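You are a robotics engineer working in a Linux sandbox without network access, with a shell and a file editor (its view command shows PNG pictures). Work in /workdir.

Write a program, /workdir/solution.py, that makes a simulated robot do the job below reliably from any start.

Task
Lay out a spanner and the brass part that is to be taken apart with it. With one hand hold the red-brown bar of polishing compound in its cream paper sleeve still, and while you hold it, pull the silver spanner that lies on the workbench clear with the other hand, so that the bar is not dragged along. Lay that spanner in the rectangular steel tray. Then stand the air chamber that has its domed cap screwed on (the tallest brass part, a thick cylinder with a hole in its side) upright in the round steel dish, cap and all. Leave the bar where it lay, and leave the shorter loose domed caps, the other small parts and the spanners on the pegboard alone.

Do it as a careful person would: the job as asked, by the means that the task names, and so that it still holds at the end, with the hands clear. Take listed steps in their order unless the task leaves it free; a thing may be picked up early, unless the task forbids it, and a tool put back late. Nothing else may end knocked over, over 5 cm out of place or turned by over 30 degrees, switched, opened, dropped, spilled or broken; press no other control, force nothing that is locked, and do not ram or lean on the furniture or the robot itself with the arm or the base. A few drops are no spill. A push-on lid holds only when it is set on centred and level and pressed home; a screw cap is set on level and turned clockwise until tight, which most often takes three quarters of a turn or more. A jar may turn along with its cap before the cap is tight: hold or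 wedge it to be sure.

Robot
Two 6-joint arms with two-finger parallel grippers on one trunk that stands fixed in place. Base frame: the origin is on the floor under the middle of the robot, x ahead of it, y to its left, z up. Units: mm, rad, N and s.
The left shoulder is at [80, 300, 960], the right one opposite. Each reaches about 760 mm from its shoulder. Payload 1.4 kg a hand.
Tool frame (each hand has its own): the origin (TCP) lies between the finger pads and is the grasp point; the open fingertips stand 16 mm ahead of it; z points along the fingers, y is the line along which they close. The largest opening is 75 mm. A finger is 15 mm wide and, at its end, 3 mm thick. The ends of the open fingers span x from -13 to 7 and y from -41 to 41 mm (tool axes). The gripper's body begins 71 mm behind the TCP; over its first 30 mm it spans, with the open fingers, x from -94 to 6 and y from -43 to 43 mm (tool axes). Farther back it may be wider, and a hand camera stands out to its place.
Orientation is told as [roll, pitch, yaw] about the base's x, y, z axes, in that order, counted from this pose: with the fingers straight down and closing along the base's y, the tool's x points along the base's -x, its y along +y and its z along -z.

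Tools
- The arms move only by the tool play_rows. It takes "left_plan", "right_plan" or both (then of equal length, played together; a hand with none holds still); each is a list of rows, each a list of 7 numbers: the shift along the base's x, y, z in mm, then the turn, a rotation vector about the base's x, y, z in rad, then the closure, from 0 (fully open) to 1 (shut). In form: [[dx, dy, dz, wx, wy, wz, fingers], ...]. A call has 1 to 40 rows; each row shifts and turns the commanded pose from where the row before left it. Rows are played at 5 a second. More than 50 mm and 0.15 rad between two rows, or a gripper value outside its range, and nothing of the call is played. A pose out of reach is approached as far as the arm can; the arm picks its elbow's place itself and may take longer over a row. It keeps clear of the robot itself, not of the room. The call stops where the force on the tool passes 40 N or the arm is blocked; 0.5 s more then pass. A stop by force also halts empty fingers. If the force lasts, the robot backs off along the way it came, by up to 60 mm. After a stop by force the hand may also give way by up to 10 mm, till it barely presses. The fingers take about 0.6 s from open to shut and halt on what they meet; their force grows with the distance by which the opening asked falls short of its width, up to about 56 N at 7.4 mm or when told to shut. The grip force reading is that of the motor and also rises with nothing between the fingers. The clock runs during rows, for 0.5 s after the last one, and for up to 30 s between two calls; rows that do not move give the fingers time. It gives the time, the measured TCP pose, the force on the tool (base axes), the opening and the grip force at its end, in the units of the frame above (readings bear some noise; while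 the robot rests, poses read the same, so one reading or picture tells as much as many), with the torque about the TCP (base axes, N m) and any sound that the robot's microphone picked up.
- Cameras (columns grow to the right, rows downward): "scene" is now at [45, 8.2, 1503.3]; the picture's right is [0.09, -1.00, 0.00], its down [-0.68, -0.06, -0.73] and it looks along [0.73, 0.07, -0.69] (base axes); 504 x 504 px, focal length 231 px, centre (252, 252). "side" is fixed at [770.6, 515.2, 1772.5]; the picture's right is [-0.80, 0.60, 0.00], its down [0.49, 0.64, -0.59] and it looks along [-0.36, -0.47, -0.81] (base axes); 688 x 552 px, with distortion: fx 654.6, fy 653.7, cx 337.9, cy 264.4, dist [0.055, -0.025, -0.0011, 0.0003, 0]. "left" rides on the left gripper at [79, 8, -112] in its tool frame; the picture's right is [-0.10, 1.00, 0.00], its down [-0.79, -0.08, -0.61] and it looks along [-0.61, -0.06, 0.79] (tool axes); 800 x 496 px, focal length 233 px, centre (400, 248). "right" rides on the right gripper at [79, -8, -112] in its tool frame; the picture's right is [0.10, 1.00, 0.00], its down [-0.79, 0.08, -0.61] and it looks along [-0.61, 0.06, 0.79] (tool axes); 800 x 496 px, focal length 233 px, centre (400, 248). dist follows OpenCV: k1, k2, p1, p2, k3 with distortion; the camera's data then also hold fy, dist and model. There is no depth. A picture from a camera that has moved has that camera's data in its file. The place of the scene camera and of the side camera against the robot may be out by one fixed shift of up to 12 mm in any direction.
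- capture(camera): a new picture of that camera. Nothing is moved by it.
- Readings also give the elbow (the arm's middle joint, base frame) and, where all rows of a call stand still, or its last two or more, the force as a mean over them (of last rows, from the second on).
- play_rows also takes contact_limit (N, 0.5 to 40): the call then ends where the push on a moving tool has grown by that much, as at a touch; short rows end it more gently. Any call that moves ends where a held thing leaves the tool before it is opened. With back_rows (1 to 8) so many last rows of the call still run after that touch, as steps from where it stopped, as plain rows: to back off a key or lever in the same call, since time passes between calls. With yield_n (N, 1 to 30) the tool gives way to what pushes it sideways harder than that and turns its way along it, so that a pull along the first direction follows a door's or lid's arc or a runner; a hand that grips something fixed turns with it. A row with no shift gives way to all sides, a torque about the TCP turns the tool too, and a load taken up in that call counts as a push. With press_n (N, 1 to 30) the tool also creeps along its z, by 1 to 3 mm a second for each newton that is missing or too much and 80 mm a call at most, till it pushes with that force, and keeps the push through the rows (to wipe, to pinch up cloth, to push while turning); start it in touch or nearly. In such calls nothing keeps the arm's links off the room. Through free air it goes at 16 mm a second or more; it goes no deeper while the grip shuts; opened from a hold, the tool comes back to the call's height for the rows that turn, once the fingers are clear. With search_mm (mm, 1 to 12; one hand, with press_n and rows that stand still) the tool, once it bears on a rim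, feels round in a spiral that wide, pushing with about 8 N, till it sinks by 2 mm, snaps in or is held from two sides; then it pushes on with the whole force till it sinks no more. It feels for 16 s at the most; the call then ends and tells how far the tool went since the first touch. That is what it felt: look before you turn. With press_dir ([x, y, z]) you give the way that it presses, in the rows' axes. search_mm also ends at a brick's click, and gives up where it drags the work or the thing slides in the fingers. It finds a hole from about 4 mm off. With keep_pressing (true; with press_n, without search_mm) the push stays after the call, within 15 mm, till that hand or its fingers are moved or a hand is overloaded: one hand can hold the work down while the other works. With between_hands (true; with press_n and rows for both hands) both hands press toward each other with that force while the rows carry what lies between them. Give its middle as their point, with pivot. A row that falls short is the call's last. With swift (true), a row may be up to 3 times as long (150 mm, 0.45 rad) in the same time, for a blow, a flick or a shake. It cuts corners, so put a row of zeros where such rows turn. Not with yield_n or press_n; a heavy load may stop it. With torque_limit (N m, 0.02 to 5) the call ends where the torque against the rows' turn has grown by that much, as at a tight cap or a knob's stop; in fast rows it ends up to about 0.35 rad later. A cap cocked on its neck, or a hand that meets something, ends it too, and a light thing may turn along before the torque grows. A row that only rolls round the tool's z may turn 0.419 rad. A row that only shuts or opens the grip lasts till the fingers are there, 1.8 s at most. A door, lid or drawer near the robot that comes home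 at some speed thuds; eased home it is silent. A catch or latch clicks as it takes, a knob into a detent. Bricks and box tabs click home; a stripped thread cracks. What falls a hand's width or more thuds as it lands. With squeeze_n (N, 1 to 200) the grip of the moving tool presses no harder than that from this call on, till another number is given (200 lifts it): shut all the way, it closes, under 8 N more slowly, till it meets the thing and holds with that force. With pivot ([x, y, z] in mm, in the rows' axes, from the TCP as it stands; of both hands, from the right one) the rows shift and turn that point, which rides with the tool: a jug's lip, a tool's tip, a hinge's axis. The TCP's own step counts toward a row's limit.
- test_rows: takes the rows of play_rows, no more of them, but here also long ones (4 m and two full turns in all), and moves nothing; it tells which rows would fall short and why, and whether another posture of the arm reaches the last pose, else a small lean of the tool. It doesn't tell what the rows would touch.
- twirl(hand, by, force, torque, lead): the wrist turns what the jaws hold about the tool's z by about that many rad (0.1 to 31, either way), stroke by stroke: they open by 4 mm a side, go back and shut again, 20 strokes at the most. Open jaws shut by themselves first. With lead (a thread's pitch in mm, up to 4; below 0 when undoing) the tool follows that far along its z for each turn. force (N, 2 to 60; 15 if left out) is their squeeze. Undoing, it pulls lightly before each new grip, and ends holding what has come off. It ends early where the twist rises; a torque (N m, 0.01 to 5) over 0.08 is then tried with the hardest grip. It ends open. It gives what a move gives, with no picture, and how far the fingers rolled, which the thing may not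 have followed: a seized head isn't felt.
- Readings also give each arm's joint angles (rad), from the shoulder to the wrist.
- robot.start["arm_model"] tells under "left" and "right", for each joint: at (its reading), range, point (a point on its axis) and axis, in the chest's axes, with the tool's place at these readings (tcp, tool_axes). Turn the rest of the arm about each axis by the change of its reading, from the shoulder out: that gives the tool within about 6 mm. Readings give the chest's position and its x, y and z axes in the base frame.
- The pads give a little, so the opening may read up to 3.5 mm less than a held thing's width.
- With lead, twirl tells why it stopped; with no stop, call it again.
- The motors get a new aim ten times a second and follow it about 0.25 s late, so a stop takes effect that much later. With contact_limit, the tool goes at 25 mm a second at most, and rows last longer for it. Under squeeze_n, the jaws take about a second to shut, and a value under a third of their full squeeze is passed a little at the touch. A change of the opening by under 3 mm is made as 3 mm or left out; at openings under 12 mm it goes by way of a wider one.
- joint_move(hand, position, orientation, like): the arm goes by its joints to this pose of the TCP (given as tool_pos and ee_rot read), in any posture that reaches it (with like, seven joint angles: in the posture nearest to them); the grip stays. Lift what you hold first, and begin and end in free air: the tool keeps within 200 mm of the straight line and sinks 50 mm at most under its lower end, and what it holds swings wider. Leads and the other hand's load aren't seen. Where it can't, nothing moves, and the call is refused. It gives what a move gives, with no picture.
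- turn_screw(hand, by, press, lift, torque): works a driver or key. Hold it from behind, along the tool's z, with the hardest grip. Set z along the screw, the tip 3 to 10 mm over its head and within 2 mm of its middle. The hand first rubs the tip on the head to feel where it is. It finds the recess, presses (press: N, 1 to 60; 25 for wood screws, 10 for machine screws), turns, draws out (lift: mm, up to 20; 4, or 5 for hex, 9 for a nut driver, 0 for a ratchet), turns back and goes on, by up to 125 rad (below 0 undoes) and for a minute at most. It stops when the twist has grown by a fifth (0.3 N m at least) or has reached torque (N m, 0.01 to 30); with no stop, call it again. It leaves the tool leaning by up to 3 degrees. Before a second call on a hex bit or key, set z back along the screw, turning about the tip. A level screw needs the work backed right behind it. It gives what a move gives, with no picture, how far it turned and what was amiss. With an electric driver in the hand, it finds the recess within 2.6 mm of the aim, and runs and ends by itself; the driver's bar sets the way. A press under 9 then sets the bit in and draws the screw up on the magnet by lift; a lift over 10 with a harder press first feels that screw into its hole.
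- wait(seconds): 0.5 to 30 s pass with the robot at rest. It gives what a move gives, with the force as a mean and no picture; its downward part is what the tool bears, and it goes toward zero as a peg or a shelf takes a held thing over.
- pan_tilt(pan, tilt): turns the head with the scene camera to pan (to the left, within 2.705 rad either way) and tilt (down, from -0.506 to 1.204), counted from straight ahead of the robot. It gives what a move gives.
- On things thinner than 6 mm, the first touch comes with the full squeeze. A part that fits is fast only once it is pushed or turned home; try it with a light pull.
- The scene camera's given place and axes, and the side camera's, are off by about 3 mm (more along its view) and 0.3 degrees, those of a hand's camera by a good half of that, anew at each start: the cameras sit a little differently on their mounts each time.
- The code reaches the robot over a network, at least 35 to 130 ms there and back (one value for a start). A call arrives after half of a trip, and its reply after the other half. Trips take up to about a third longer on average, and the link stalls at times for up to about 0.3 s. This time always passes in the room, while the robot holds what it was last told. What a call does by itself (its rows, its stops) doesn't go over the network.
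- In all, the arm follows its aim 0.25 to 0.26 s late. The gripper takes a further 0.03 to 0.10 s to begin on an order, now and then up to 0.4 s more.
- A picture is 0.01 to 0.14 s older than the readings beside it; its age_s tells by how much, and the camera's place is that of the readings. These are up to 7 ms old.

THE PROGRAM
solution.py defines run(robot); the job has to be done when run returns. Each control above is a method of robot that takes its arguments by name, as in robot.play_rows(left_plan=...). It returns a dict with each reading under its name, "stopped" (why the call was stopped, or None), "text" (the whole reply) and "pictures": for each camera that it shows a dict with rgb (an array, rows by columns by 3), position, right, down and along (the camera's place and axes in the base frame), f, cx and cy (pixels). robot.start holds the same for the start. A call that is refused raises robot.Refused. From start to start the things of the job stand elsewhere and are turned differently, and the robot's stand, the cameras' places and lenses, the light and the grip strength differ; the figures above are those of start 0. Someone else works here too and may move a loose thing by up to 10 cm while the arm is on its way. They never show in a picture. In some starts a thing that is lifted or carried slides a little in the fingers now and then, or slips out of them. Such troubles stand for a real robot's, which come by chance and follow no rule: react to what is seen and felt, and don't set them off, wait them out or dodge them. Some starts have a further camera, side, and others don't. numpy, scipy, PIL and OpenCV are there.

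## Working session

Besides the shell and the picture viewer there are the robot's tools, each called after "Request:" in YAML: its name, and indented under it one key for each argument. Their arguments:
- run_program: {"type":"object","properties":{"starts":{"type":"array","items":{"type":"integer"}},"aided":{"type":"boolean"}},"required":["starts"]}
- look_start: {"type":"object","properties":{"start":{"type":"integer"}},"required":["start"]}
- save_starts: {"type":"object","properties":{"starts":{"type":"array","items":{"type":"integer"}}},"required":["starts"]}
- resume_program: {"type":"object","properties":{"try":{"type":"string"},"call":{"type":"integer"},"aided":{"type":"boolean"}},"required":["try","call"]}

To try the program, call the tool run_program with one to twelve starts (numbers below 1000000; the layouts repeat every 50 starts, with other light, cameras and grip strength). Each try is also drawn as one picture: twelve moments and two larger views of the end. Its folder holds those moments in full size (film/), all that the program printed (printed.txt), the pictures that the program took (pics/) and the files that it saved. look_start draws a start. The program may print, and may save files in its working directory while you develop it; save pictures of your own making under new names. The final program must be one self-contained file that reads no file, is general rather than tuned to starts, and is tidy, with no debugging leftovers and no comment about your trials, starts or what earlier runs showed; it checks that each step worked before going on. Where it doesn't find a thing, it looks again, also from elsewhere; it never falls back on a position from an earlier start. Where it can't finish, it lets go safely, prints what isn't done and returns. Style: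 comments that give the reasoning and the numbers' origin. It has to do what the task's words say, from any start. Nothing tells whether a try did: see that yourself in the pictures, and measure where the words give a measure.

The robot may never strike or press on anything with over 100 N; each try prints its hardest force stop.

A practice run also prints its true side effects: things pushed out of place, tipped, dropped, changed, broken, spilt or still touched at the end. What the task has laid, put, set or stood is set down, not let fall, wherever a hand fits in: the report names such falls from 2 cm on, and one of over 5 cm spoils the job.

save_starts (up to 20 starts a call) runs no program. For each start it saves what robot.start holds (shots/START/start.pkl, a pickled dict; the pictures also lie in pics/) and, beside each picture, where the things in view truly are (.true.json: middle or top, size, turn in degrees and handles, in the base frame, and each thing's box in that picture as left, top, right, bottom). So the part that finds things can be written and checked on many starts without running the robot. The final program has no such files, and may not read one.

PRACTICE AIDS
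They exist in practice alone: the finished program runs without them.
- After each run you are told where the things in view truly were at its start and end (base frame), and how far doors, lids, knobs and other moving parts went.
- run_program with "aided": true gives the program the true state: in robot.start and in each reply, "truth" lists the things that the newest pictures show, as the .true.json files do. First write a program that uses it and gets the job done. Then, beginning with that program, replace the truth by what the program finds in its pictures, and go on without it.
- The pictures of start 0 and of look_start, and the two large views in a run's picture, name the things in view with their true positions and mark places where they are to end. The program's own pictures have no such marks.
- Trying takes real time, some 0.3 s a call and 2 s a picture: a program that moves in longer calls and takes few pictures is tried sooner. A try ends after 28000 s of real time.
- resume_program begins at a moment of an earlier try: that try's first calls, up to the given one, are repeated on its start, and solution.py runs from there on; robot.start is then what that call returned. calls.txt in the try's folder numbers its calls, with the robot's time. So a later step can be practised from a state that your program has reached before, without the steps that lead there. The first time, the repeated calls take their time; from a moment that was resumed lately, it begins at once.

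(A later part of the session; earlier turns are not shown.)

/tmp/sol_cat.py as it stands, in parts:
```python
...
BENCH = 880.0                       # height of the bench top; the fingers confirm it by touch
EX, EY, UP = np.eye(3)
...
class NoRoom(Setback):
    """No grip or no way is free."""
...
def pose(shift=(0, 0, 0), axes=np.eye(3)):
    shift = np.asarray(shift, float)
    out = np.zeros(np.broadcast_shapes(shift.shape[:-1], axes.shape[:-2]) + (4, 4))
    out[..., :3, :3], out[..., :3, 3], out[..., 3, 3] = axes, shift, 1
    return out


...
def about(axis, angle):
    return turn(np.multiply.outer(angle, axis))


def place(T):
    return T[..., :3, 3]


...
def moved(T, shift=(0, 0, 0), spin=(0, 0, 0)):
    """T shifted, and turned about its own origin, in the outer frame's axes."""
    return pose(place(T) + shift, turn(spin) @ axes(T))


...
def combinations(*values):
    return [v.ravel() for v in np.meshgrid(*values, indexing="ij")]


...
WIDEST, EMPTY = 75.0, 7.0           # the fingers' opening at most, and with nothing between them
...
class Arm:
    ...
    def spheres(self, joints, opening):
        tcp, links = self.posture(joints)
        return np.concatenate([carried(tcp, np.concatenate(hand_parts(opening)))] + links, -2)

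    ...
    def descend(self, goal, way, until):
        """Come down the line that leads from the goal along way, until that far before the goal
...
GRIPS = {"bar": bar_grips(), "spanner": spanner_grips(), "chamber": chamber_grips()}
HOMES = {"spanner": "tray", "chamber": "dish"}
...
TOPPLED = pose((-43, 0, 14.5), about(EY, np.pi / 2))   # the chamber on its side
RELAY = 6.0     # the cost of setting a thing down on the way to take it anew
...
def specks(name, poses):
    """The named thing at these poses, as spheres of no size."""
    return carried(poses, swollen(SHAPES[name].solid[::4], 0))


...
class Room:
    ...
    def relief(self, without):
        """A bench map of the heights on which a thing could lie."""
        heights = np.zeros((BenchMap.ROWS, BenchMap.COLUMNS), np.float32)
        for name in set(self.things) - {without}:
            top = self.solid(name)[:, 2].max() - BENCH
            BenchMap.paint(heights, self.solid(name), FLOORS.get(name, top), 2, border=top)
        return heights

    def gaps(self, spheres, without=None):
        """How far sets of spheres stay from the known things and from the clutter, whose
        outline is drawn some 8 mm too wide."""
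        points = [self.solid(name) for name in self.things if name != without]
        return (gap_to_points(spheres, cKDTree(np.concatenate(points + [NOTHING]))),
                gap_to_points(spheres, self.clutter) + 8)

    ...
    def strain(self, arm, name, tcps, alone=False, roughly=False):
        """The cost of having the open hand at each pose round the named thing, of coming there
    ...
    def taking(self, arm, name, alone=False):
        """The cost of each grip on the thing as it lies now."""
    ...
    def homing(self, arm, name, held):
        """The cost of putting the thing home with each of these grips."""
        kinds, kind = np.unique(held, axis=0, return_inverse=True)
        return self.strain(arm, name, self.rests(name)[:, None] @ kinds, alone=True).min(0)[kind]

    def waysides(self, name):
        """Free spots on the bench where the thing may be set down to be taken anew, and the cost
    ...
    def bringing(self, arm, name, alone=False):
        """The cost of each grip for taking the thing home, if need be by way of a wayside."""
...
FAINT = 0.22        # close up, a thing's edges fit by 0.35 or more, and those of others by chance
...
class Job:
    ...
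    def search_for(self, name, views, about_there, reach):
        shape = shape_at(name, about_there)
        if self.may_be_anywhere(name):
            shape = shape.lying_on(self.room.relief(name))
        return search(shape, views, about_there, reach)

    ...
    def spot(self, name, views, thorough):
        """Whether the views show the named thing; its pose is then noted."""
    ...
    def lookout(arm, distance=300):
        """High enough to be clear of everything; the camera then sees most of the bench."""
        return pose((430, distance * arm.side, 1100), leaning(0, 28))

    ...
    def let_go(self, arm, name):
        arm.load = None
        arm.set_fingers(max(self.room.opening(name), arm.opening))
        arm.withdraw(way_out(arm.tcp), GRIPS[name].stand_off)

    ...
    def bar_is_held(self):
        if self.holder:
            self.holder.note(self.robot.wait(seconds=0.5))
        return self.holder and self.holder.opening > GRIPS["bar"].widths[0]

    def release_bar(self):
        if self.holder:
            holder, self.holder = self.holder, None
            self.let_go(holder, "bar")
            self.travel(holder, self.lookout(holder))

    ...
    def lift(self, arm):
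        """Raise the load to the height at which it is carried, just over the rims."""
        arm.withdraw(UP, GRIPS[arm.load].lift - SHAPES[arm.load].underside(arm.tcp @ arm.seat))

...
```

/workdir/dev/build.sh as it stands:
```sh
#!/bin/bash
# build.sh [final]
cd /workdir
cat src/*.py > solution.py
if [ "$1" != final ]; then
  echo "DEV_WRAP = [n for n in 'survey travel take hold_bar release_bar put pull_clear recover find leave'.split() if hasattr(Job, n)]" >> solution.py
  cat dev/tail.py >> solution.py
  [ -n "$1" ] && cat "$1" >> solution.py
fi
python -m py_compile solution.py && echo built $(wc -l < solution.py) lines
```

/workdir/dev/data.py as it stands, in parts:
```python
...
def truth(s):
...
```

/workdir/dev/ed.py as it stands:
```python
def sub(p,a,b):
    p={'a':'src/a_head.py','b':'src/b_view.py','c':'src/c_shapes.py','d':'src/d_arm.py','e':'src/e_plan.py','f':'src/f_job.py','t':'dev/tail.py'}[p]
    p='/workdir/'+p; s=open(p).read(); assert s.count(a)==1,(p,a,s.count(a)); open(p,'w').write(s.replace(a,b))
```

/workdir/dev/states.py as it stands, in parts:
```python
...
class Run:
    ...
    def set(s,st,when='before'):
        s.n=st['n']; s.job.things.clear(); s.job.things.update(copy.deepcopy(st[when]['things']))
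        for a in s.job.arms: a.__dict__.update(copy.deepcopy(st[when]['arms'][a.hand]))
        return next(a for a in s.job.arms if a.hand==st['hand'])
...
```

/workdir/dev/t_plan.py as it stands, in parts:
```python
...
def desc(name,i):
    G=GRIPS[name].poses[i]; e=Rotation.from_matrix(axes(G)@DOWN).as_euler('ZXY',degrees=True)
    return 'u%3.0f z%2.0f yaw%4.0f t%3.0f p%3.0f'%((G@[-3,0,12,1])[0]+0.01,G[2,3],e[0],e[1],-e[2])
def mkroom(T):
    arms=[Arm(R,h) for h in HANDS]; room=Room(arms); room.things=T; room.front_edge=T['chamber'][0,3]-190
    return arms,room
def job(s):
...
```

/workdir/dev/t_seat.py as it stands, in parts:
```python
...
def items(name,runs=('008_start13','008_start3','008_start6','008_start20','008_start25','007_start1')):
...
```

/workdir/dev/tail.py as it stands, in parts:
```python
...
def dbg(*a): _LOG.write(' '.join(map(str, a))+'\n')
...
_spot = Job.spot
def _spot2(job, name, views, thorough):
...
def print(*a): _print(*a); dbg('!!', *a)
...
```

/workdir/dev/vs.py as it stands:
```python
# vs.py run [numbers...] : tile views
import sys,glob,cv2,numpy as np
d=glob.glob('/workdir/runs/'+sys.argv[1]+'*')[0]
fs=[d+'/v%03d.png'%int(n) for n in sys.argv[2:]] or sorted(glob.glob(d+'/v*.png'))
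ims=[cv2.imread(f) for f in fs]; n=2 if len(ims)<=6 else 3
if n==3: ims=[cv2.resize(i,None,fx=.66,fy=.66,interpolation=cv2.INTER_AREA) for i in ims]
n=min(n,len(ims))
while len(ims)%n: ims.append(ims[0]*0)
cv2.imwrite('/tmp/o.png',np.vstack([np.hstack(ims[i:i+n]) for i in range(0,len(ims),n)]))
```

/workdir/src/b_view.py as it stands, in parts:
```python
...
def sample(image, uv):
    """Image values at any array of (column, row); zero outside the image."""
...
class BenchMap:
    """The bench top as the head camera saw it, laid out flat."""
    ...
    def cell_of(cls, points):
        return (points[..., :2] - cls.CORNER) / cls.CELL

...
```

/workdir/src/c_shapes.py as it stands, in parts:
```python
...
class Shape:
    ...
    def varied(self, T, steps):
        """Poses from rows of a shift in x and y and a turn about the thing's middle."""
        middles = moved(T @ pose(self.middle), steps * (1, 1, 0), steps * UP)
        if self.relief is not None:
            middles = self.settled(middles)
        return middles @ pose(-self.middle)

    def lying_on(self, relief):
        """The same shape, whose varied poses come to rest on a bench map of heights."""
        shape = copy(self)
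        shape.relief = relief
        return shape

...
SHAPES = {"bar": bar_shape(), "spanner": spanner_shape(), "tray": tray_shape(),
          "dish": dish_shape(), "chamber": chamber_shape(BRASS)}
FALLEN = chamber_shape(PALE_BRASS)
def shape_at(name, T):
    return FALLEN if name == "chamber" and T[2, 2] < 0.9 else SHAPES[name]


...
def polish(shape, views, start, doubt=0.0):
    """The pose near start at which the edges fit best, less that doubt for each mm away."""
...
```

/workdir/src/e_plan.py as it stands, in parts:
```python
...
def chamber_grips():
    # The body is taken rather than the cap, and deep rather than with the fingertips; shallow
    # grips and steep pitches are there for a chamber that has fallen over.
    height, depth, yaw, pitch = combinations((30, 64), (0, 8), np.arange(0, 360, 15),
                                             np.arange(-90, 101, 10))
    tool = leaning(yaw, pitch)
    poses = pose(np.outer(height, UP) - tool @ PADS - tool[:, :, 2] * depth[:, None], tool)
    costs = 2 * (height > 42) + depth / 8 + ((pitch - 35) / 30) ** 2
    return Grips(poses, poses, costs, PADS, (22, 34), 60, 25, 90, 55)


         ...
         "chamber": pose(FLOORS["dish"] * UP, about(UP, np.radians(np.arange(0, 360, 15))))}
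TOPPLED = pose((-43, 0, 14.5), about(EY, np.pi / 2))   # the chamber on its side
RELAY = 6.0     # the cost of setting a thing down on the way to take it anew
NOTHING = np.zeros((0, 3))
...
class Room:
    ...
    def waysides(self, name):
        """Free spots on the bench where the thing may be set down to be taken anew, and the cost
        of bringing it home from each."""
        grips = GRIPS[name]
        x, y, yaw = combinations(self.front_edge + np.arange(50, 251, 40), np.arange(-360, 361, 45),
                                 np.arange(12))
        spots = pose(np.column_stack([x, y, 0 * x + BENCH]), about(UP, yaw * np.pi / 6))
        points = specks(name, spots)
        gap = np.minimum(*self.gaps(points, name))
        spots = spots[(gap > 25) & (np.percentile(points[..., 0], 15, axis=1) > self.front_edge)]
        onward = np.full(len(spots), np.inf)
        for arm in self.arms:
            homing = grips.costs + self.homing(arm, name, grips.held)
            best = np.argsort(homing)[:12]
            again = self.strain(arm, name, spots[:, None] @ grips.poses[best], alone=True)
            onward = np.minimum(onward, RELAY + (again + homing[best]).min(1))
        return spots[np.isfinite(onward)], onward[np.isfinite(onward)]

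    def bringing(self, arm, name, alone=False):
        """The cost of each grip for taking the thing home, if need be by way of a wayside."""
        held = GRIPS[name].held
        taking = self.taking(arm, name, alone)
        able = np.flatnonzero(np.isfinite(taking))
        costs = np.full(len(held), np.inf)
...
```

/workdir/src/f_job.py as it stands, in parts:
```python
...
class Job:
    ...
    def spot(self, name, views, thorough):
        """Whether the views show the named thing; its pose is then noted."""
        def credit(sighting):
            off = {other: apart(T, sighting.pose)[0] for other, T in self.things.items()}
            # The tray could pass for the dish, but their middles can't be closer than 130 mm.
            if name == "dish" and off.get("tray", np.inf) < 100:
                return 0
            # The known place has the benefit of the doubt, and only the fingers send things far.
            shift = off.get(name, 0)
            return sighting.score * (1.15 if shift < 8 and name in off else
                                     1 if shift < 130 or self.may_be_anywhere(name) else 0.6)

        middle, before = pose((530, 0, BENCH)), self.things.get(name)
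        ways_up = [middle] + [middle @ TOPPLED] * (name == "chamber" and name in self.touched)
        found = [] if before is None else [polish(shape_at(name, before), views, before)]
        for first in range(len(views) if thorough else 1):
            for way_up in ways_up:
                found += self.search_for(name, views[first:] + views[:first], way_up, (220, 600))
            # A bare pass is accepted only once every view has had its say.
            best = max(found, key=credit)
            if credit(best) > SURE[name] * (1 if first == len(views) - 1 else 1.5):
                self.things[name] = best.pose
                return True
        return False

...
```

```bash
cd /workdir/dev && export OMP_NUM_THREADS=1 OPENBLAS_NUM_THREADS=1 && python - <<'E'
from ed import sub
# --- planner
sub('e','''        # The fingertips may touch the bench; the rest must keep off it.
        height = spheres[..., 2] - spheres[..., 3] - BENCH
        gap = np.minimum(gap, np.where((spheres[..., 3] < 5) & (height > -8), 20, height).min(-1))
''','''        # The fingertips may touch the bench and the floors; the rest must keep off them.
        floor = BENCH + sample(self.relief(name), BenchMap.cell_of(spheres))
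        height = spheres[..., 2] - spheres[..., 3] - floor
        gap = np.minimum(gap, np.where((spheres[..., 3] < 5) & (height > -4), 20, height).min(-1))
''')
sub('e','''        if costs.min() > taking.min() + RELAY:
            spots, onward = self.waysides(name)
            for grip in able[np.argsort(taking[able])[:200]]:
                aside = self.strain(arm, name, spots @ held[grip], roughly=True) + onward
                costs[grip] = min(costs[grip], taking[grip] + aside.min(initial=np.inf))
''','''        if costs.min() > taking.min() + RELAY:
            spots, onward = self.waysides(name)
            for grip in able[np.argsort(taking[able])[:200]]:
                tcps = spots @ held[grip]
                best = np.argsort(self.strain(arm, name, tcps, roughly=True) + onward)[:20]
                aside = self.strain(arm, name, tcps[best], alone=True) + onward[best]
                costs[grip] = min(costs[grip], taking[grip] + aside.min(initial=np.inf))
''')
# --- job
sub('f','''        self.touched = set() ''','''        self.lost = set(SHAPES)     # what has to be found before the job can go on
        self.touched = set() ''')
sub('f','''        # Someone may have moved the thing by 100 mm.
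        found = polish(shape, [view], before, doubt=0.005)
        rival = max(self.search_for(name, [view], before, (100, 100)), key=credit)
''','''        # Someone may have moved the thing by 100 mm. Rims look too much like a fallen chamber for
        # that to be sought so far.
        reach = (15, 15) if shape is FALLEN else (100, 100)
        found = polish(shape, [view], before, doubt=0.005)
        rival = max(self.search_for(name, [view], before, reach), key=credit)
''')
sub('f','''        if found.edges < FAINT:
            raise''','''        if found.edges < FAINT:
            self.lost.add(name)
            raise''')
sub('f','''    def spot(self, name, views, thorough):
        """Whether the views show the named thing; its pose is then noted."""
''','''    def spot(self, name, views):
        """Note where the views show the named thing, if they do."""
''')
sub('f','range(len(views) if thorough else 1)','range(len(views) if name in self.lost else 1)')
sub('f','''                self.things[name] = best.pose
                return True
        return False

    def find(self, wanted, views=()):
        """Find all things anew from the lookouts, and look from further in and further out while
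        one of the wanted is missing. An arm that holds something stays where it is."""
        views = list(views)
        missing = [name for name in SHAPES if name not in self.placed.difference(wanted)
                   and not any(arm.load == name for arm in self.arms)
                   and not (self.holder and name == "bar")]
''','''                self.things[name] = best.pose
                self.lost.discard(name)
                return

    def find(self, views=()):
        """Find all things anew from the lookouts, and look from further in and further out while
        one is lost. An arm that holds something stays where it is."""
        views = list(views)
        in_hand = {arm.load for arm in self.arms} | {self.holder and "bar"}
        self.lost -= in_hand
        sought = [name for name in SHAPES if name not in in_hand | (self.placed - self.lost)]
''')
sub('f','''            missing = [name for name in missing if not self.spot(name, views, name in wanted)]
            missing = [name for name in missing if name in wanted]
            if not missing:
                return views
        raise NoRoom(f"the {missing[0]} is nowhere to be seen")
''','''            for name in sought:
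                self.spot(name, views)
            sought = [name for name in sought if name in self.lost]
            if not sought:
                return views
        raise NoRoom(f"the {sought[0]} is nowhere to be seen")
''')
sub('f','self.find(SHAPES, [self.first_view])','self.find([self.first_view])')
sub('f','job.find([])','job.find()')
sub('f','''        for arm in self.arms:
            if arm.load and arm.opening > EMPTY:
                self.lift(arm)
            elif arm is not self.holder:
                arm.load = None
                if place(arm.tcp)[2] < BENCH + 110:
                    self.let_go(arm, name)
        no_room, crowded = isinstance(setback, NoRoom), isinstance(setback, Crowded)
        self.room.berth = max(self.room.berth + 8 * crowded - 4 * no_room, 15)
        self.room.narrowing += 12 * no_room
        if no_room or (crowded and self.pulled) or not self.bar_is_held():
            self.release_bar()
        self.find([name, HOMES[name]] + ["bar"] * (not self.pulled))
''','''        no_room, crowded = isinstance(setback, NoRoom), isinstance(setback, Crowded)
        for arm in self.arms:
            if arm.opening < EMPTY:
                arm.load = None
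            # A grip for which no room is found even with the fingers at their narrowest is given up.
            if arm.load and not (no_room and self.room.narrowing > 24):
                self.lift(arm)
            elif arm is not self.holder:
                self.get_clear(arm, name)
        self.room.berth = max(self.room.berth + 8 * crowded - 4 * no_room, 15)
        self.room.narrowing += 12 * no_room
        if no_room or (crowded and self.pulled) or not self.bar_is_held():
            self.release_bar()
        self.lost.add(name)
        self.find()
''')
sub('f','''    def hold_bar(self):''','''    def get_clear(self, arm, name):
        """Lower any load until something bears it, and open and raise a hand that is low down."""
        if arm.load:
            arm.descend(moved(arm.tcp, -300 * UP), UP, 0)
        if arm.load or place(arm.tcp)[2] < BENCH + 110:
            self.let_go(arm, arm.load or name)

    def hold_bar(self):''')
sub('f','''        """Let go of whatever is still held, once something bears it, and get the hands clear."""
        regardless = suppress(Setback, self.robot.Refused)
        for arm in self.arms:
            with regardless:
                if arm.load:
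                    arm.descend(moved(arm.tcp, -300 * UP), UP, 0)
            with regardless:
                if arm.load or place(arm.tcp)[2] < BENCH + 110:
                    self.let_go(arm, arm.load or "bar")
            with regardless:
''','''        """Let go of whatever is still held, once something bears it, and get the hands clear."""
        regardless = suppress(Setback, self.robot.Refused)
        for arm in self.arms:
            with regardless:
                self.get_clear(arm, "bar")
            with regardless:
                # A stop on the way down means that the load is borne, too.
                if arm.load:
                    self.let_go(arm, arm.load)
            with regardless:
''')
sub('t','''def _spot2(job, name, views, thorough):
    r = _spot(job, name, views, thorough); S = SHAPES[name]
    if name in job.things:
''','''def _spot2(job, name, views):
    old = job.things.get(name); _spot(job, name, views); r = job.things.get(name) is not old
    if name in job.things:
        S = shape_at(name, job.things[name])
''')
sub('t',"S = SHAPES[name]\n        dbg('  look","S = shape_at(name, T)\n        dbg('  look")
E
./build.sh final; cat t_plan.py; cat t_drop.py; cat surveys.py
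```

```text
built 1627 lines
import sys; sys.path.insert(0,'dev')
from data import *
import multiprocessing as mp
class R:
    start={h+k:v for h,s in HANDS.items() for k,v in (('_tool_pos',[190,570*s,1040]),('_ee_rot',[0,-.2,1.13*s]),('_opening',75))}
def truth2(s):
    try: return truth(s)
    except Exception: return pickle.load(open('/tmp/t4.pkl','rb'))
def desc(name,i):
    G=GRIPS[name].poses[i]; e=Rotation.from_matrix(axes(G)@DOWN).as_euler('ZXY',degrees=True)
    return 'u%3.0f z%2.0f yaw%4.0f t%3.0f p%3.0f'%((G@[-3,0,12,1])[0]+0.01,G[2,3],e[0],e[1],-e[2])
def mkroom(T):
    arms=[Arm(R,h) for h in HANDS]; room=Room(arms); room.things=T; room.front_edge=T['chamber'][0,3]-190
    return arms,room
def job(s):
    arms,room=mkroom(truth(s)); t=time.time()
    h,hold=room.share_out()
    o=f'{s:2d} '
    if h:
        p=room.other(h); h.read=room.things['bar']@GRIPS['bar'].poses[hold]; h.opening=36; cs=room.bringing(p,'spanner'); pull=cs.argmin(); d=cs.min(); h.note(R.start)
        o+=h.hand[0]+' bar '+desc('bar',hold)+' | sp '+desc('spanner',pull)+' direct %.1f'%d
    o+=' %.1fs'%(time.time()-t); t=time.time()
    cs=room.bringing(arms[0],'chamber'); o+=' | ch %.1f '%cs.min()+desc('chamber',cs.argmin())+' %.1fs'%(time.time()-t)
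    return o
if __name__=='__main__':
  with mp.Pool(2) as p:
    for o in p.imap(job,range(30)): print(o,flush=True)
from states import *
R=next(runs('018_start51')); job=R.job
st={s['n']:s for s in R.S}
arm=R.set(st[33]); job.touched.add('chamber'); job.room.front_edge=360
R.n=32; hv=job.head_view(); R.n=33; v=job.hand_view(arm); R.n=34; v2=job.hand_view(job.arms[1]); V=[hv,v,v2]
S=job.shape_of('chamber'); mid=pose((530,0,BENCH))
for k in range(2):
  for up in (mid,mid@TOPPLED):
    t=time.time(); F=search(S,V[k:]+V[:k],up,(220,600),job.bench.vacant); F.sort(key=lambda f:-f.score)
    print(k,'%.1fs'%(time.time()-t))
    for f in F[:4]: print('   e%.2f s%.2f'%f[1:],R.err('chamber',f.pose),f.pose[:3,2])
from scipy.spatial.transform import Rotation
t=R.true('chamber'); c=np.array(t['centre']); cap=np.array([457,347,941.]); ax=unit(cap-c); c=c+R.offset(c)
Tt=pose(c-21*ax,turn(unit(np.cross(UP,ax))*np.arccos(ax[2])))
print('true',likeness(S,V,Tt[None],.25),colour_fit(S,V,Tt[None]))
f=polish(SHAPES['chamber'],V,Tt); print('plain',f[1:],R.err('chamber',f.pose))
f=polish(S,V,Tt); print('settled',f[1:],R.err('chamber',f.pose),R.err('chamber',S.varied(Tt,np.zeros((1,3)))[0]))
print(job.things['dish'][:3,3])
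ims=[crop(v,S,[F[0].pose,Tt,f.pose],k=6 if v is hv else 3,pad=20 if v is hv else 60) for v in V[:2]]
save('/tmp/o.png',tile(ims,2))
# cache of survey views (scene + two lookouts), registered; from any run's pics
from data import *
from PIL import Image
import os,re
def pic(f):
    j=json.load(open(f[:-4]+'.json')); j['rgb']=np.array(Image.open(f).convert('RGB')); return j
def build(d):
    fs=sorted(f for f in glob.glob(d+'/pics/*.png') if not os.path.basename(f).startswith('000'))[:3]
    if [f.split('_')[-1] for f in fs]!=['scene.png','left.png','right.png']: return None
    class R:
        start=pickle.load(open('/workdir/shots/0/start.pkl','rb'))
        def capture(s,camera): return {'pictures':{camera:pic(fs[['scene','left','right'].index(camera)])}}
    job=Job(R()); v=job.capture('scene'); job.bench=BenchMap(v); out=[v]
    for arm in job.arms:
        mount=np.linalg.inv(Arm(R(),arm.hand).read)@View(R.start['pictures'][arm.hand]).camera
        arm.read=job.capture(arm.hand).camera@np.linalg.inv(mount)
    out+=[job.hand_view(a) for a in job.arms]
    return [dict(f=f,camera=v.camera,free=np.packbits(v.free>0),ground=np.float16(v.ground[::4,::4])) for f,v in zip(fs,out)]
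def load_survey(d):
    c='/workdir/dev/cache/'+d.split('/')[-1]+'.pkl'
    if not os.path.exists(c): os.makedirs('/workdir/dev/cache',exist_ok=True); pickle.dump(build(d),open(c,'wb'))
    L=pickle.load(open(c,'rb'))
    if L is None: return None
    out=[]
    for r in L:
        v=View(pic(r['f'])); v.camera=r['camera']; v.free=np.float32(np.unpackbits(r['free'])[:v.free.size].reshape(v.free.shape))
        v.ground=cv2.resize(np.float32(r['ground']),(350,760)); out.append(v)
    return out
def surveys(*pats):
    for p in pats:
        for d in sorted(glob.glob('/workdir/runs/'+p+'*')):
            V=load_survey(d)
            if V: yield d.split('/')[-1],V,truth(int(d.split('start')[-1]))
if __name__=='__main__':
    for tag,V,T in surveys(*sys.argv[1:]): print(tag,end=' ',flush=True)
```

```bash
cd /workdir/dev && export OMP_NUM_THREADS=1 OPENBLAS_NUM_THREADS=1 && python t_plan.py; cat > t_topple.py <<'E'
from t_plan import *
def job(a):
    s,k=a; rng=np.random.default_rng(s*10+k); arms,room=mkroom(truth(s))
    for arm in arms: arm.read=Job.lookout(arm)
    c,d=place(room.things['chamber']),place(room.things['dish'])
    while 1:
        p=(c+(d-c)*rng.uniform(0,1.1)+rng.normal(0,25,3))*(1,1,0)+BENCH*UP; r=np.linalg.norm(p-d)
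        T=SHAPES['chamber'].lying_on(room.relief('chamber')).varied(pose(p)@TOPPLED,np.array([[0,0,rng.uniform(0,6.28)]]))[0]
        if np.min(room.gaps(specks('chamber',T[None]),'chamber')[0])>0 and abs(T[2,2])<.75 and (r<70 or abs(T[2,2])<.05): break
    room.things['chamber']=T; t=time.time(); o='%2d r%3.0f mid %s ax %s'%(s,r,p[:2].round(),T[:3,2].round(1))
    for arm in arms:
        cs=room.bringing(arm,'chamber'); tk=room.taking(arm,'chamber'); g=cs.argmin()
        o+=' | %s take %.1f(%d) bring %.1f %s'%(arm.hand[0],tk.min(),np.isfinite(tk).sum(),cs[g],desc('chamber',g)[5:]+(' relay' if np.isinf(room.homing(arm,'chamber',GRIPS['chamber'].held[g:g+1]))[0] else '') if np.isfinite(cs[g]) else '')
    return o+' %.0fs'%(time.time()-t)
if __name__=='__main__':
  with mp.Pool(2) as p:
    for o in p.imap(job,[(s,0) for s in range(30)]): print(o,flush=True)
E
python t_topple.py
```

```text
 0 l bar u  0 z26 yaw  -0 t-18 p 30 | sp u  4 z17 yaw-164 t  6 p 48 direct 8.1 1.8s | ch 0.0 u  2 z27 yaw  75 t  0 p 40 0.3s
 1 l bar u  0 z17 yaw 180 t  0 p 20 | sp u  4 z17 yaw  -0 t  0 p 24 direct 0.2 6.1s | ch 0.0 u  4 z28 yaw  45 t  0 p 30 0.2s
 2 l bar u-24 z29 yaw  -0 t 24 p 20 | sp u  4 z17 yaw  -0 t  0 p 24 direct 0.2 8.1s | ch 0.0 u  4 z28 yaw  45 t  0 p 30 0.6s
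 3 l bar u  0 z26 yaw 180 t-18 p 10 | sp u-11 z17 yaw 180 t  0 p 16 direct 0.7 2.7s | ch 0.0 u -3 z28 yaw 120 t  0 p 30 0.1s
 4 l bar u  0 z17 yaw  -0 t  0 p 20 | sp u  4 z17 yaw 180 t  0 p 24 direct 0.3 5.1s | ch 0.0 u  4 z28 yaw  30 t  0 p 30 0.5s
 5 l bar u 24 z17 yaw  -0 t  0 p 40 | sp u-11 z17 yaw  -0 t  0 p 40 direct 3.3 2.8s | ch 0.1 u -5 z27 yaw 135 t  0 p 40 0.1s
 6 l bar u  0 z17 yaw 180 t  0 p 30 | sp u  4 z17 yaw 180 t  0 p 32 direct 0.4 0.3s | ch 0.6 u -3 z27 yaw 120 t  0 p 40 0.1s
 7 l bar u-48 z17 yaw  -0 t  0 p 30 | sp u  4 z17 yaw 180 t  0 p 24 direct 0.2 2.8s | ch 0.0 u  6 z27 yaw  30 t  0 p 40 0.3s
 8 l bar u  0 z22 yaw 180 t 12 p 50 | sp u  4 z17 yaw 180 t  0 p 24 direct 0.2 8.8s | ch 0.0 u  1 z28 yaw  75 t  0 p 30 0.1s
 9 l bar u 48 z29 yaw 180 t 24 p-10 | sp u  4 z17 yaw 180 t  0 p 40 direct 1.0 2.0s | ch 0.0 u  6 z27 yaw  30 t  0 p 40 0.4s
10 l bar u  0 z20 yaw  -0 t -6 p 10 | sp u-11 z16 yaw 156 t  0 p 48 direct 9.3 2.0s | ch 0.0 u  3 z28 yaw  60 t  0 p 30 0.1s
11 l bar u 48 z20 yaw 180 t -6 p 40 | sp u  4 z17 yaw-172 t  0 p 40 direct 1.9 7.5s | ch 0.0 u  4 z28 yaw  45 t  0 p 30 0.3s
12 r bar u-48 z21 yaw  -0 t -6 p 30 | sp u-11 z17 yaw  -0 t  0 p 32 direct 7.1 9.0s | ch 0.0 u  2 z27 yaw  75 t  0 p 40 0.2s
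13 l bar u  0 z17 yaw  -0 t  0 p 30 | sp u  4 z17 yaw  -0 t  0 p 40 direct 0.8 0.6s | ch 0.7 u -2 z27 yaw 105 t  0 p 50 0.2s
14 l bar u  0 z17 yaw  -0 t  0 p 20 | sp u  4 z17 yaw 180 t  0 p 16 direct 0.0 5.0s | ch 0.0 u  4 z28 yaw  45 t  0 p 30 0.5s
15 l bar u  0 z17 yaw  -0 t  0 p 10 | sp u  4 z17 yaw  -0 t  0 p 24 direct 0.2 5.8s | ch 0.0 u  4 z28 yaw  45 t  0 p 30 0.5s
16 l bar u 48 z28 yaw  -0 t-24 p 40 | sp u 19 z17 yaw 180 t  0 p 40 direct 2.5 5.0s | ch 0.0 u  3 z27 yaw  60 t -0 p 40 0.1s
17 r bar u  0 z17 yaw 180 t  0 p 40 | sp u  4 z17 yaw 180 t  0 p 24 direct 6.6 13.2s | ch 0.0 u  4 z28 yaw  45 t  0 p 30 0.4s
18 l bar u-24 z17 yaw 180 t  0 p 20 | sp u  4 z17 yaw 180 t  0 p 32 direct 0.4 5.6s | ch 0.0 u  4 z28 yaw  45 t  0 p 30 0.2s
19 l bar u 24 z17 yaw 180 t  0 p 20 | sp u  4 z17 yaw 180 t  0 p 32 direct 0.4 0.4s | ch 0.0 u  4 z28 yaw  45 t  0 p 30 0.1s
20 l bar u  0 z23 yaw 180 t 12 p 10 | sp u  4 z17 yaw  -0 t  0 p 24 direct 0.2 1.1s | ch 0.0 u  5 z27 yaw  45 t  0 p 40 0.3s
21 l bar u  0 z17 yaw 180 t  0 p 10 | sp u  4 z17 yaw 180 t  0 p 24 direct 0.2 3.9s | ch 0.0 u  4 z28 yaw  30 t  0 p 30 0.2s
22 l bar u 24 z17 yaw  -0 t  0 p 30 | sp u 19 z17 yaw 180 t  0 p 40 direct 2.6 2.7s | ch 0.5 u  2 z27 yaw  75 t  0 p 40 0.2s
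23 l bar u 24 z26 yaw  -0 t-12 p-20 | sp u-26 z17 yaw-164 t  0 p 40 direct 5.0 2.5s | ch 0.0 u  2 z27 yaw  75 t  0 p 40 0.3s
24 l bar u  0 z17 yaw 180 t  0 p 20 | sp u  4 z17 yaw 180 t  0 p 24 direct 0.2 4.7s | ch 0.0 u  4 z28 yaw  45 t  0 p 30 0.2s
25 l bar u  0 z17 yaw 180 t  0 p 10 | sp u  4 z17 yaw   8 t  0 p 40 direct 1.5 4.6s | ch 0.0 u  4 z28 yaw  45 t  0 p 30 0.3s
26 l bar u-24 z17 yaw  -0 t  0 p 20 | sp u  4 z18 yaw   8 t  0 p -8 direct 2.8 6.5s | ch 0.1 u  5 z28 yaw  15 t  0 p 30 0.2s
27 l bar u  0 z17 yaw  -0 t  0 p 20 | sp u  4 z17 yaw 180 t  0 p 40 direct 1.3 5.0s | ch 0.0 u  5 z27 yaw  45 t  0 p 40 0.2s
28 l bar u  0 z21 yaw 180 t  6 p 20 | sp u  4 z17 yaw  -0 t  0 p 24 direct 0.2 1.7s | ch 0.0 u  5 z27 yaw  45 t  0 p 40 0.1s
29 l bar u 24 z17 yaw  -0 t  0 p 30 | sp u  4 z17 yaw  -0 t  0 p 40 direct 0.8 0.3s | ch 0.0 u  5 z27 yaw  45 t  0 p 40 0.1s
 0 r 44 mid [526. 324.] ax [ 0.3 -0.8  0.4] | l take 3.4(18) bring 7.7 z31 yaw  15 t  0 p 60 | r take inf(0) bring inf  0s
 1 r 26 mid [415. 411.] ax [-1.  -0.1 -0. ] | l take 8.1(16) bring 16.0 z39 yaw 180 t  0 p-40 relay | r take inf(0) bring inf  6s
 2 r139 mid [560. 342.] ax [-0.8  0.5  0. ] | l take 11.3(10) bring 21.3 z67 yaw 180 t  0 p-60 relay | r take inf(0) bring inf  4s
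 3 r173 mid [568. 217.] ax [ 0.2 -1.  -0. ] | l take 5.7(7) bring inf  | r take inf(0) bring inf  4s
 4 r 68 mid [410. 415.] ax [-0.3 -0.9  0.4] | l take 3.6(212) bring 3.6 z69 yaw  15 t  0 p 30 | r take inf(0) bring inf  1s
 5 r  6 mid [490. 339.] ax [0.1 1.  0. ] | l take 5.5(8) bring inf  | r take inf(0) bring inf  7s
 6 r 44 mid [511. 334.] ax [-0.8 -0.6  0. ] | l take inf(0) bring inf  | r take inf(0) bring inf  0s
 7 r 59 mid [499. 220.] ax [-0.  -0.8  0.6] | l take 4.5(77) bring 4.9 z68 yaw 105 t  0 p 40 | r take 4.5(30) bring 8.8 z63 yaw  90 t  0 p 70 0s
 8 r 24 mid [449. 155.] ax [-0.9 -0.5 -0. ] | l take 9.3(16) bring 16.5 z39 yaw 180 t  0 p-40 relay | r take 9.3(2) bring 17.1 z39 yaw 180 t  0 p-40 relay 12s
 9 r151 mid [508. 188.] ax [-0.3 -0.9  0. ] | l take 3.9(13) bring 6.3 z63 yaw  15 t  0 p 70 | r take 13.3(1) bring 19.4 z73 yaw 180 t  0 p-40 relay 5s
10 r 23 mid [453. 247.] ax [ 1.  -0.2 -0. ] | l take 5.8(4) bring inf  | r take inf(0) bring inf  6s
11 r 36 mid [505. 429.] ax [ 0.1  1.  -0.2] | l take 7.4(6) bring inf  | r take inf(0) bring inf  1s
12 r 29 mid [550. 286.] ax [-0.9 -0.5  0. ] | l take 10.4(12) bring 12.1 z67 yaw 180 t  0 p-40 | r take inf(0) bring inf  0s
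13 r107 mid [611. 216.] ax [ 0. -1. -0.] | l take inf(0) bring inf  | r take inf(0) bring inf  0s
14 r114 mid [532. 382.] ax [-0.8 -0.6  0. ] | l take 12.1(2) bring 12.7 z73 yaw 180 t  0 p-40 | r take inf(0) bring inf  0s
15 r197 mid [572. 251.] ax [-0.4 -0.9  0. ] | l take 3.9(14) bring 6.3 z63 yaw  15 t  0 p 70 | r take inf(0) bring inf  0s
16 r119 mid [543. 346.] ax [-0.7 -0.7  0. ] | l take 10.6(7) bring 12.5 z72 yaw 180 t  0 p-50 | r take inf(0) bring inf  0s
17 r 75 mid [480. 252.] ax [0.4 0.9 0. ] | l take 5.1(26) bring 6.9 z63 yaw -30 t  0 p 70 | r take inf(0) bring inf  0s
18 r 65 mid [489. 320.] ax [0.3 0.8 0.5] | l take 5.2(23) bring 6.0 z65 yaw -30 t  0 p 60 | r take inf(0) bring inf  0s
19 r110 mid [539. 287.] ax [-0.8 -0.5 -0. ] | l take inf(0) bring inf  | r take inf(0) bring inf  0s
20 r127 mid [545. 237.] ax [-0.7  0.7  0. ] | l take 11.5(8) bring inf  | r take inf(0) bring inf  3s
21 r 15 mid [398. 302.] ax [ 1.   0.1 -0. ] | l take 4.8(9) bring inf  | r take inf(0) bring inf  5s
22 r 12 mid [532. 301.] ax [-0.5  0.9  0. ] | l take 7.1(17) bring 15.6 z39 yaw 180 t  0 p-40 relay | r take inf(0) bring inf  3s
23 r198 mid [594. 128.] ax [-0.8  0.6  0. ] | l take 13.4(2) bring 20.8 z71 yaw 180 t  0 p-60 relay | r take inf(0) bring inf  4s
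24 r 35 mid [499. 373.] ax [-1.  -0.1 -0. ] | l take 23.4(1) bring inf  | r take inf(0) bring inf  5s
25 r171 mid [520. 260.] ax [1.  0.1 0. ] | l take 6.3(3) bring inf  | r take inf(0) bring inf  5s
26 r 18 mid [381. 307.] ax [-1.  -0.2  0. ] | l take 7.4(27) bring 12.7 z73 yaw 180 t  0 p-40 | r take inf(0) bring inf  1s
27 r159 mid [626. 319.] ax [0.7 0.8 0. ] | l take inf(0) bring inf  | r take inf(0) bring inf  0s
28 r 43 mid [569. 463.] ax [ 0.5 -0.9 -0. ] | l take inf(0) bring inf  | r take inf(0) bring inf  0s
29 r158 mid [600. 230.] ax [ 0.8 -0.6  0. ] | l take inf(0) bring inf  | r take inf(0) bring inf  0s
```

```bash
cd /workdir/dev && export OMP_NUM_THREADS=1 OPENBLAS_NUM_THREADS=1 && python - <<'E'
from ed import sub
sub('e','''    height, depth, yaw, pitch = combinations((30, 64), (0, 8), np.arange(0, 360, 15),
                                             np.arange(-90, 101, 10))''','''    height, depth, yaw, pitch = combinations((30, 62), (0, 6, 12), np.arange(0, 360, 15),
                                             np.arange(-120, 121, 10))''')
sub('e','costs = 2 * (height > 42) + depth / 8 + ((pitch - 35) / 30) ** 2','costs = 2 * (height > 42) + (depth / 7) ** 2 + np.minimum(((pitch - 35) / 30) ** 2, 3)')
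sub('e','''TOPPLED = pose((-43, 0, 14.5), about(EY, np.pi / 2))   # the chamber on its side
''','''# How they may rest on the bench: the chamber also on its side, once it has fallen over.
WAYS_UP = {"chamber": [pose(), pose((-43, 0, 14.5), about(EY, np.pi / 2))]}
''')
sub('e','''        x, y, yaw = combinations(self.front_edge + np.arange(50, 251, 40), np.arange(-360, 361, 45),
                                 np.arange(12))
        spots = pose(np.column_stack([x, y, 0 * x + BENCH]), about(UP, yaw * np.pi / 6))
        points = specks(name, spots)
        gap = np.minimum(*self.gaps(points, name))
        spots = spots[(gap > 25) & (np.percentile(points[..., 0], 15, axis=1) > self.front_edge)]
        onward = np.full(len(spots), np.inf)
        for arm in self.arms:
            homing = grips.costs + self.homing(arm, name, grips.held)
            best = np.argsort(homing)[:12]
            again = self.strain(arm, name, spots[:, None] @ grips.poses[best], alone=True)
            onward = np.minimum(onward, RELAY + (again + homing[best]).min(1))
        return spots[np.isfinite(onward)], onward[np.isfinite(onward)]
''','''        x, y, yaw = combinations(self.front_edge + np.arange(50, 251, 40), np.arange(-360, 361, 45),
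                                 np.arange(12))
        grid = pose(np.column_stack([x, y, 0 * x + BENCH]), about(UP, yaw * np.pi / 6))
        homings = {arm: grips.costs + self.homing(arm, name, grips.held) for arm in self.arms}
        found = []
        for way_up in WAYS_UP.get(name, [pose()]):
            points = specks(name, grid @ way_up)
            spots = grid[(np.minimum(*self.gaps(points, name)) > 25)
                         & (np.percentile(points[..., 0], 15, axis=1) > self.front_edge)] @ way_up
            # Only grips from above, with both fingers equally high, are considered for later.
            _, tilt, steepness = (way_up @ grips.poses)[:, 2, :3].T
            onward = np.full(len(spots), np.inf)
            for arm, homing in homings.items():
                best = np.argsort(np.where((abs(tilt) < 0.2) & (steepness < -0.6), homing, np.inf))[:12]
                again = self.strain(arm, name, spots[:, None] @ grips.poses[best], alone=True)
                onward = np.minimum(onward, RELAY + (again + homing[best]).min(1))
            found.append((spots[np.isfinite(onward)], onward[np.isfinite(onward)]))
        return [np.concatenate(part) for part in zip(*found)]
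''')
sub('f','''        ways_up = [middle] + [middle @ TOPPLED] * (name == "chamber" and name in self.touched)
''','''        ways_up = middle @ WAYS_UP.get(name in self.touched and name, [pose()])
''')
s=open('t_topple.py').read()
s=s.replace("@TOPPLED","@WAYS_UP['chamber'][1]").replace("    for arm in arms:\n        cs=room.bringing(arm,'chamber');","    for arm in arms[:1]:\n        for room.narrowing in (0,12,24):\n            cs=room.bringing(arm,'chamber')\n            if np.isfinite(cs.min()): break\n        o+=' nar%d'%room.narrowing;")
open('t_topple.py','w').write(s)
E
./build.sh final; python t_topple.py
```

```text
built 1633 lines
 0 r 44 mid [526. 324.] ax [ 0.3 -0.8  0.4] nar0 | l take 3.4(44) bring 6.4 z35 yaw  30 t  0 p 50 1s
 1 r 26 mid [415. 411.] ax [-1.  -0.1 -0. ] nar0 | l take 3.2(28) bring 12.9 z37 yaw 180 t  0 p-40 relay 7s
 2 r139 mid [560. 342.] ax [-0.8  0.5  0. ] nar0 | l take 4.3(16) bring 14.5 z68 yaw 180 t  0 p-60 relay 10s
 3 r173 mid [568. 217.] ax [ 0.2 -1.  -0. ] nar0 | l take 4.4(16) bring 15.3 z34 yaw-165 t  0 p-90 relay 6s
 4 r 68 mid [410. 415.] ax [-0.3 -0.9  0.4] nar0 | l take 3.9(303) bring 3.9 z65 yaw 105 t  0 p 30 0s
 5 r  6 mid [490. 339.] ax [0.1 1.  0. ] nar0 | l take 5.2(18) bring 20.2 z38 yaw 165 t  0 p-70 relay 3s
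 6 r 44 mid [511. 334.] ax [-0.8 -0.6  0. ] nar12 | l take 8.8(9) bring 12.5 z73 yaw-165 t  0 p-50 1s
 7 r 59 mid [499. 220.] ax [-0.  -0.8  0.6] nar0 | l take 4.5(100) bring 4.9 z31 yaw  15 t  0 p 50 0s
 8 r 24 mid [449. 155.] ax [-0.9 -0.5 -0. ] nar0 | l take 5.0(32) bring 10.9 z73 yaw-165 t  0 p-50 0s
 9 r151 mid [508. 188.] ax [-0.3 -0.9  0. ] nar0 | l take 4.0(27) bring 7.5 z62 yaw  15 t  0 p 70 1s
10 r 23 mid [453. 247.] ax [ 1.  -0.2 -0. ] nar0 | l take 3.7(20) bring 17.4 z22 yaw  15 t  0 p110 relay 10s
11 r 36 mid [505. 429.] ax [ 0.1  1.  -0.2] nar0 | l take 3.1(32) bring 15.2 z34 yaw 165 t  0 p-90 relay 8s
12 r 29 mid [550. 286.] ax [-0.9 -0.5  0. ] nar0 | l take 6.0(25) bring 8.8 z65 yaw 180 t  0 p-40 1s
13 r107 mid [611. 216.] ax [ 0. -1. -0.] nar24 | l take 7.9(3) bring 11.9 z62 yaw  30 t  0 p 70 7s
14 r114 mid [532. 382.] ax [-0.8 -0.6  0. ] nar0 | l take 8.4(8) bring 10.4 z73 yaw 165 t  0 p-50 0s
15 r197 mid [572. 251.] ax [-0.4 -0.9  0. ] nar0 | l take 4.4(26) bring 7.5 z62 yaw  15 t  0 p 70 0s
16 r119 mid [543. 346.] ax [-0.7 -0.7  0. ] nar0 | l take 5.7(19) bring 8.2 z69 yaw 180 t  0 p-50 0s
17 r 75 mid [480. 252.] ax [0.4 0.9 0. ] nar0 | l take 6.0(95) bring 7.6 z60 yaw -30 t  0 p 70 0s
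18 r 65 mid [489. 320.] ax [0.3 0.8 0.5] nar0 | l take 4.9(51) bring 6.2 z62 yaw -30 t  0 p 60 0s
19 r110 mid [539. 287.] ax [-0.8 -0.5 -0. ] nar0 | l take 10.5(3) bring 11.1 z74 yaw 165 t  0 p-40 1s
20 r127 mid [545. 237.] ax [-0.7  0.7  0. ] nar0 | l take 4.4(12) bring 15.6 z36 yaw 180 t  0 p-60 relay 5s
21 r 15 mid [398. 302.] ax [ 1.   0.1 -0. ] nar0 | l take 3.1(33) bring 15.5 z26 yaw  -0 t  0 p110 relay 6s
22 r 12 mid [532. 301.] ax [-0.5  0.9  0. ] nar0 | l take 3.6(27) bring 11.5 z69 yaw 180 t  0 p-50 4s
23 r198 mid [594. 128.] ax [-0.8  0.6  0. ] nar0 | l take 6.3(6) bring 14.8 z71 yaw 165 t  0 p-60 relay 4s
24 r 35 mid [499. 373.] ax [-1.  -0.1 -0. ] nar0 | l take 10.9(1) bring 22.2 z70 yaw-165 t  0 p-70 relay 5s
25 r171 mid [520. 260.] ax [1.  0.1 0. ] nar12 | l take 3.2(31) bring 23.0 z22 yaw  15 t  0 p110 relay 7s
26 r 18 mid [381. 307.] ax [-1.  -0.2  0. ] nar0 | l take 4.1(48) bring 9.1 z69 yaw 180 t  0 p-40 0s
27 r159 mid [626. 319.] ax [0.7 0.8 0. ] nar24 | l take 4.3(9) bring inf  11s
28 r 43 mid [569. 463.] ax [ 0.5 -0.9 -0. ] nar24 | l take 6.8(22) bring 19.0 z34 yaw-165 t  0 p-90 relay 6s
29 r158 mid [600. 230.] ax [ 0.8 -0.6  0. ] nar24 | l take 3.4(14) bring inf  9s
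```

```bash
cd /workdir/dev && export OMP_NUM_THREADS=1 OPENBLAS_NUM_THREADS=1 && grep -E "grip|load|!!" ../runs/019_start121/log.txt | cut -c1-210; python vs.py 019_start121 84 87 93 99; ls ../runs/019_start121 | head -40 | tr '\n' ' '
```

```text
  grip u5 z28 yaw-0 tilt0 pitch30
  gripped 29.7
  view #29 l m0.79 [-2.1  3.4 -3.4] [ 1.6  2.1 -2. ] load chamber [498.8 186.9 932.3] y-18 t1 sc 0.40 slip [-0.1 -2.9 -1.3] 0 true [499. 188. 952.] y-90 t1
!! Trying again: the chamber has slipped out.
  grip u0 z35 yaw-75 tilt0 pitch30
  gripped 30.0
  view #58 l m0.87 [3.2 2.5 3.8] [ 2.1  2.4 -1.6] load chamber [371.8 279.2 958.3] y-107 t61 sc 0.29 slip [-15.8  -1.6 -24.1] 0 true [371. 264. 958.] y0 t84
!! Trying again: the chamber has slipped out.
!! Trying again: there is no grip that would bring the chamber to the dish.
 199s recover chamber there is no grip tha
  grip u-1 z37 yaw75 tilt0 pitch-60
  gripped 30.2
  view #84 l m0.84 [-5.4  0.6 -1.9] [ 0.7  2.2 -2.3] load chamber [373.7 346.4 940.6] y-106 t72 sc 0.52 slip [ 7.3 -0.7  7. ] 17 true [371. 327. 951.] y-16 t90
  view #86 l m0.71 [ 5.9 -1.   1. ] [ 1.7  2.7 -1.7] load chamber [505.2 179.2 944.7] y19 t4 sc 0.54 slip [ 6.3 -1.2  6.3] 15 true [503. 178. 964.] y145 t19
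  view #92 l m0.74 [ 4.9 -1.5  0.9] [ 1.9  2.6 -1.7] load chamber [496.9 180.6 917.6] y-14 t0 sc 0.53 slip [ 5.6 -0.8  7.7] 14 true [493. 178. 938.] y142 t15
  view #99 l m0.74 [ 5.2 -1.6  1. ] [ 2.1  2.5 -1.7] load chamber [501.7 180.1 883. ] y-171 t2 sc 0.49 slip [ 5.6 -1.   6.8] 14 true [497. 179. 904.] y143 t13
  grip u3 z27 yaw-60 tilt0 pitch40
  gripped 30.0
  view #120 l m0.55 [ 3.   2.8 -4.2] [ 1.6  0.8 -1.5] load chamber [488.3 175.3 937.5] y57 t0 sc 0.40 slip [ 1.4 -2.5 -4.6] -1 true [490. 173. 957.] y149 t0
  view #122 l m0.67 [ 3.6  1.5 -3.3] [ 1.2  0.1 -1.9] load chamber [402.1 301.8 968.4] y172 t3 sc 0.41 slip [ 1.7 -2.4 -4.5] -1 true [402. 298. 988.] y149 t2
  view #126 l m0.70 [ 0.6  2.  -1.8] [ 1.3  0.3 -1.9] load chamber [396.1 304.8 934.6] y-159 t0 sc 0.39 slip [ 1.3 -2.1 -4.5] -2 true [399. 300. 953.] y150 t1
  view #133 l m0.70 [ 4.3  2.3 -2.3] [ 1.   0.2 -1.6] load chamber [402.8 301.  894.5] y115 t1 sc 0.36 slip [ 0.2 -2.7 -2.2] -2 true [401. 300. 915.] y149 t0
!! Done: the spanner lies in the tray and the chamber stands in the dish.
calls.pkl calls.txt film film.png log.txt pics printed.txt solution.py v009.png v010.png v012.png v013.png v016.png v022.png v029.png v034.png v035.png v038.png v045.png v058.png v065.png v066.png v068.png v069.png v072.png v077.png v084.png v086.png v092.png v099.png v104.png v108.png v113.png v120.png v122.png v126.png v133.png v138.png views.pkl [ WARN:0@0.043] global loadsave.cpp:275 findDecoder imread_('/workdir/runs/019_start121/v087.png'): can't open/read file: check file path/integrity
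[ WARN:0@0.043] global loadsave.cpp:275 findDecoder imread_('/workdir/runs/019_start121/v093.png'): can't open/read file: check file path/integrity
Traceback (most recent call last):
  File "/workdir/dev/vs.py", line 9, in <module>
    cv2.imwrite('/tmp/o.png',np.vstack([np.hstack(ims[i:i+n]) for i in range(0,len(ims),n)]))
                                        ~~~~~~~~~^^^^^^^^^^^^
ValueError: all the input arrays must have same number of dimensions, but the array at index 0 has 3 dimension(s) and the array at index 1 has 1 dimension(s)
```

```bash
cd /workdir/dev && python vs.py 019_start121 77 84 86 99
```

```text
(no output)
```

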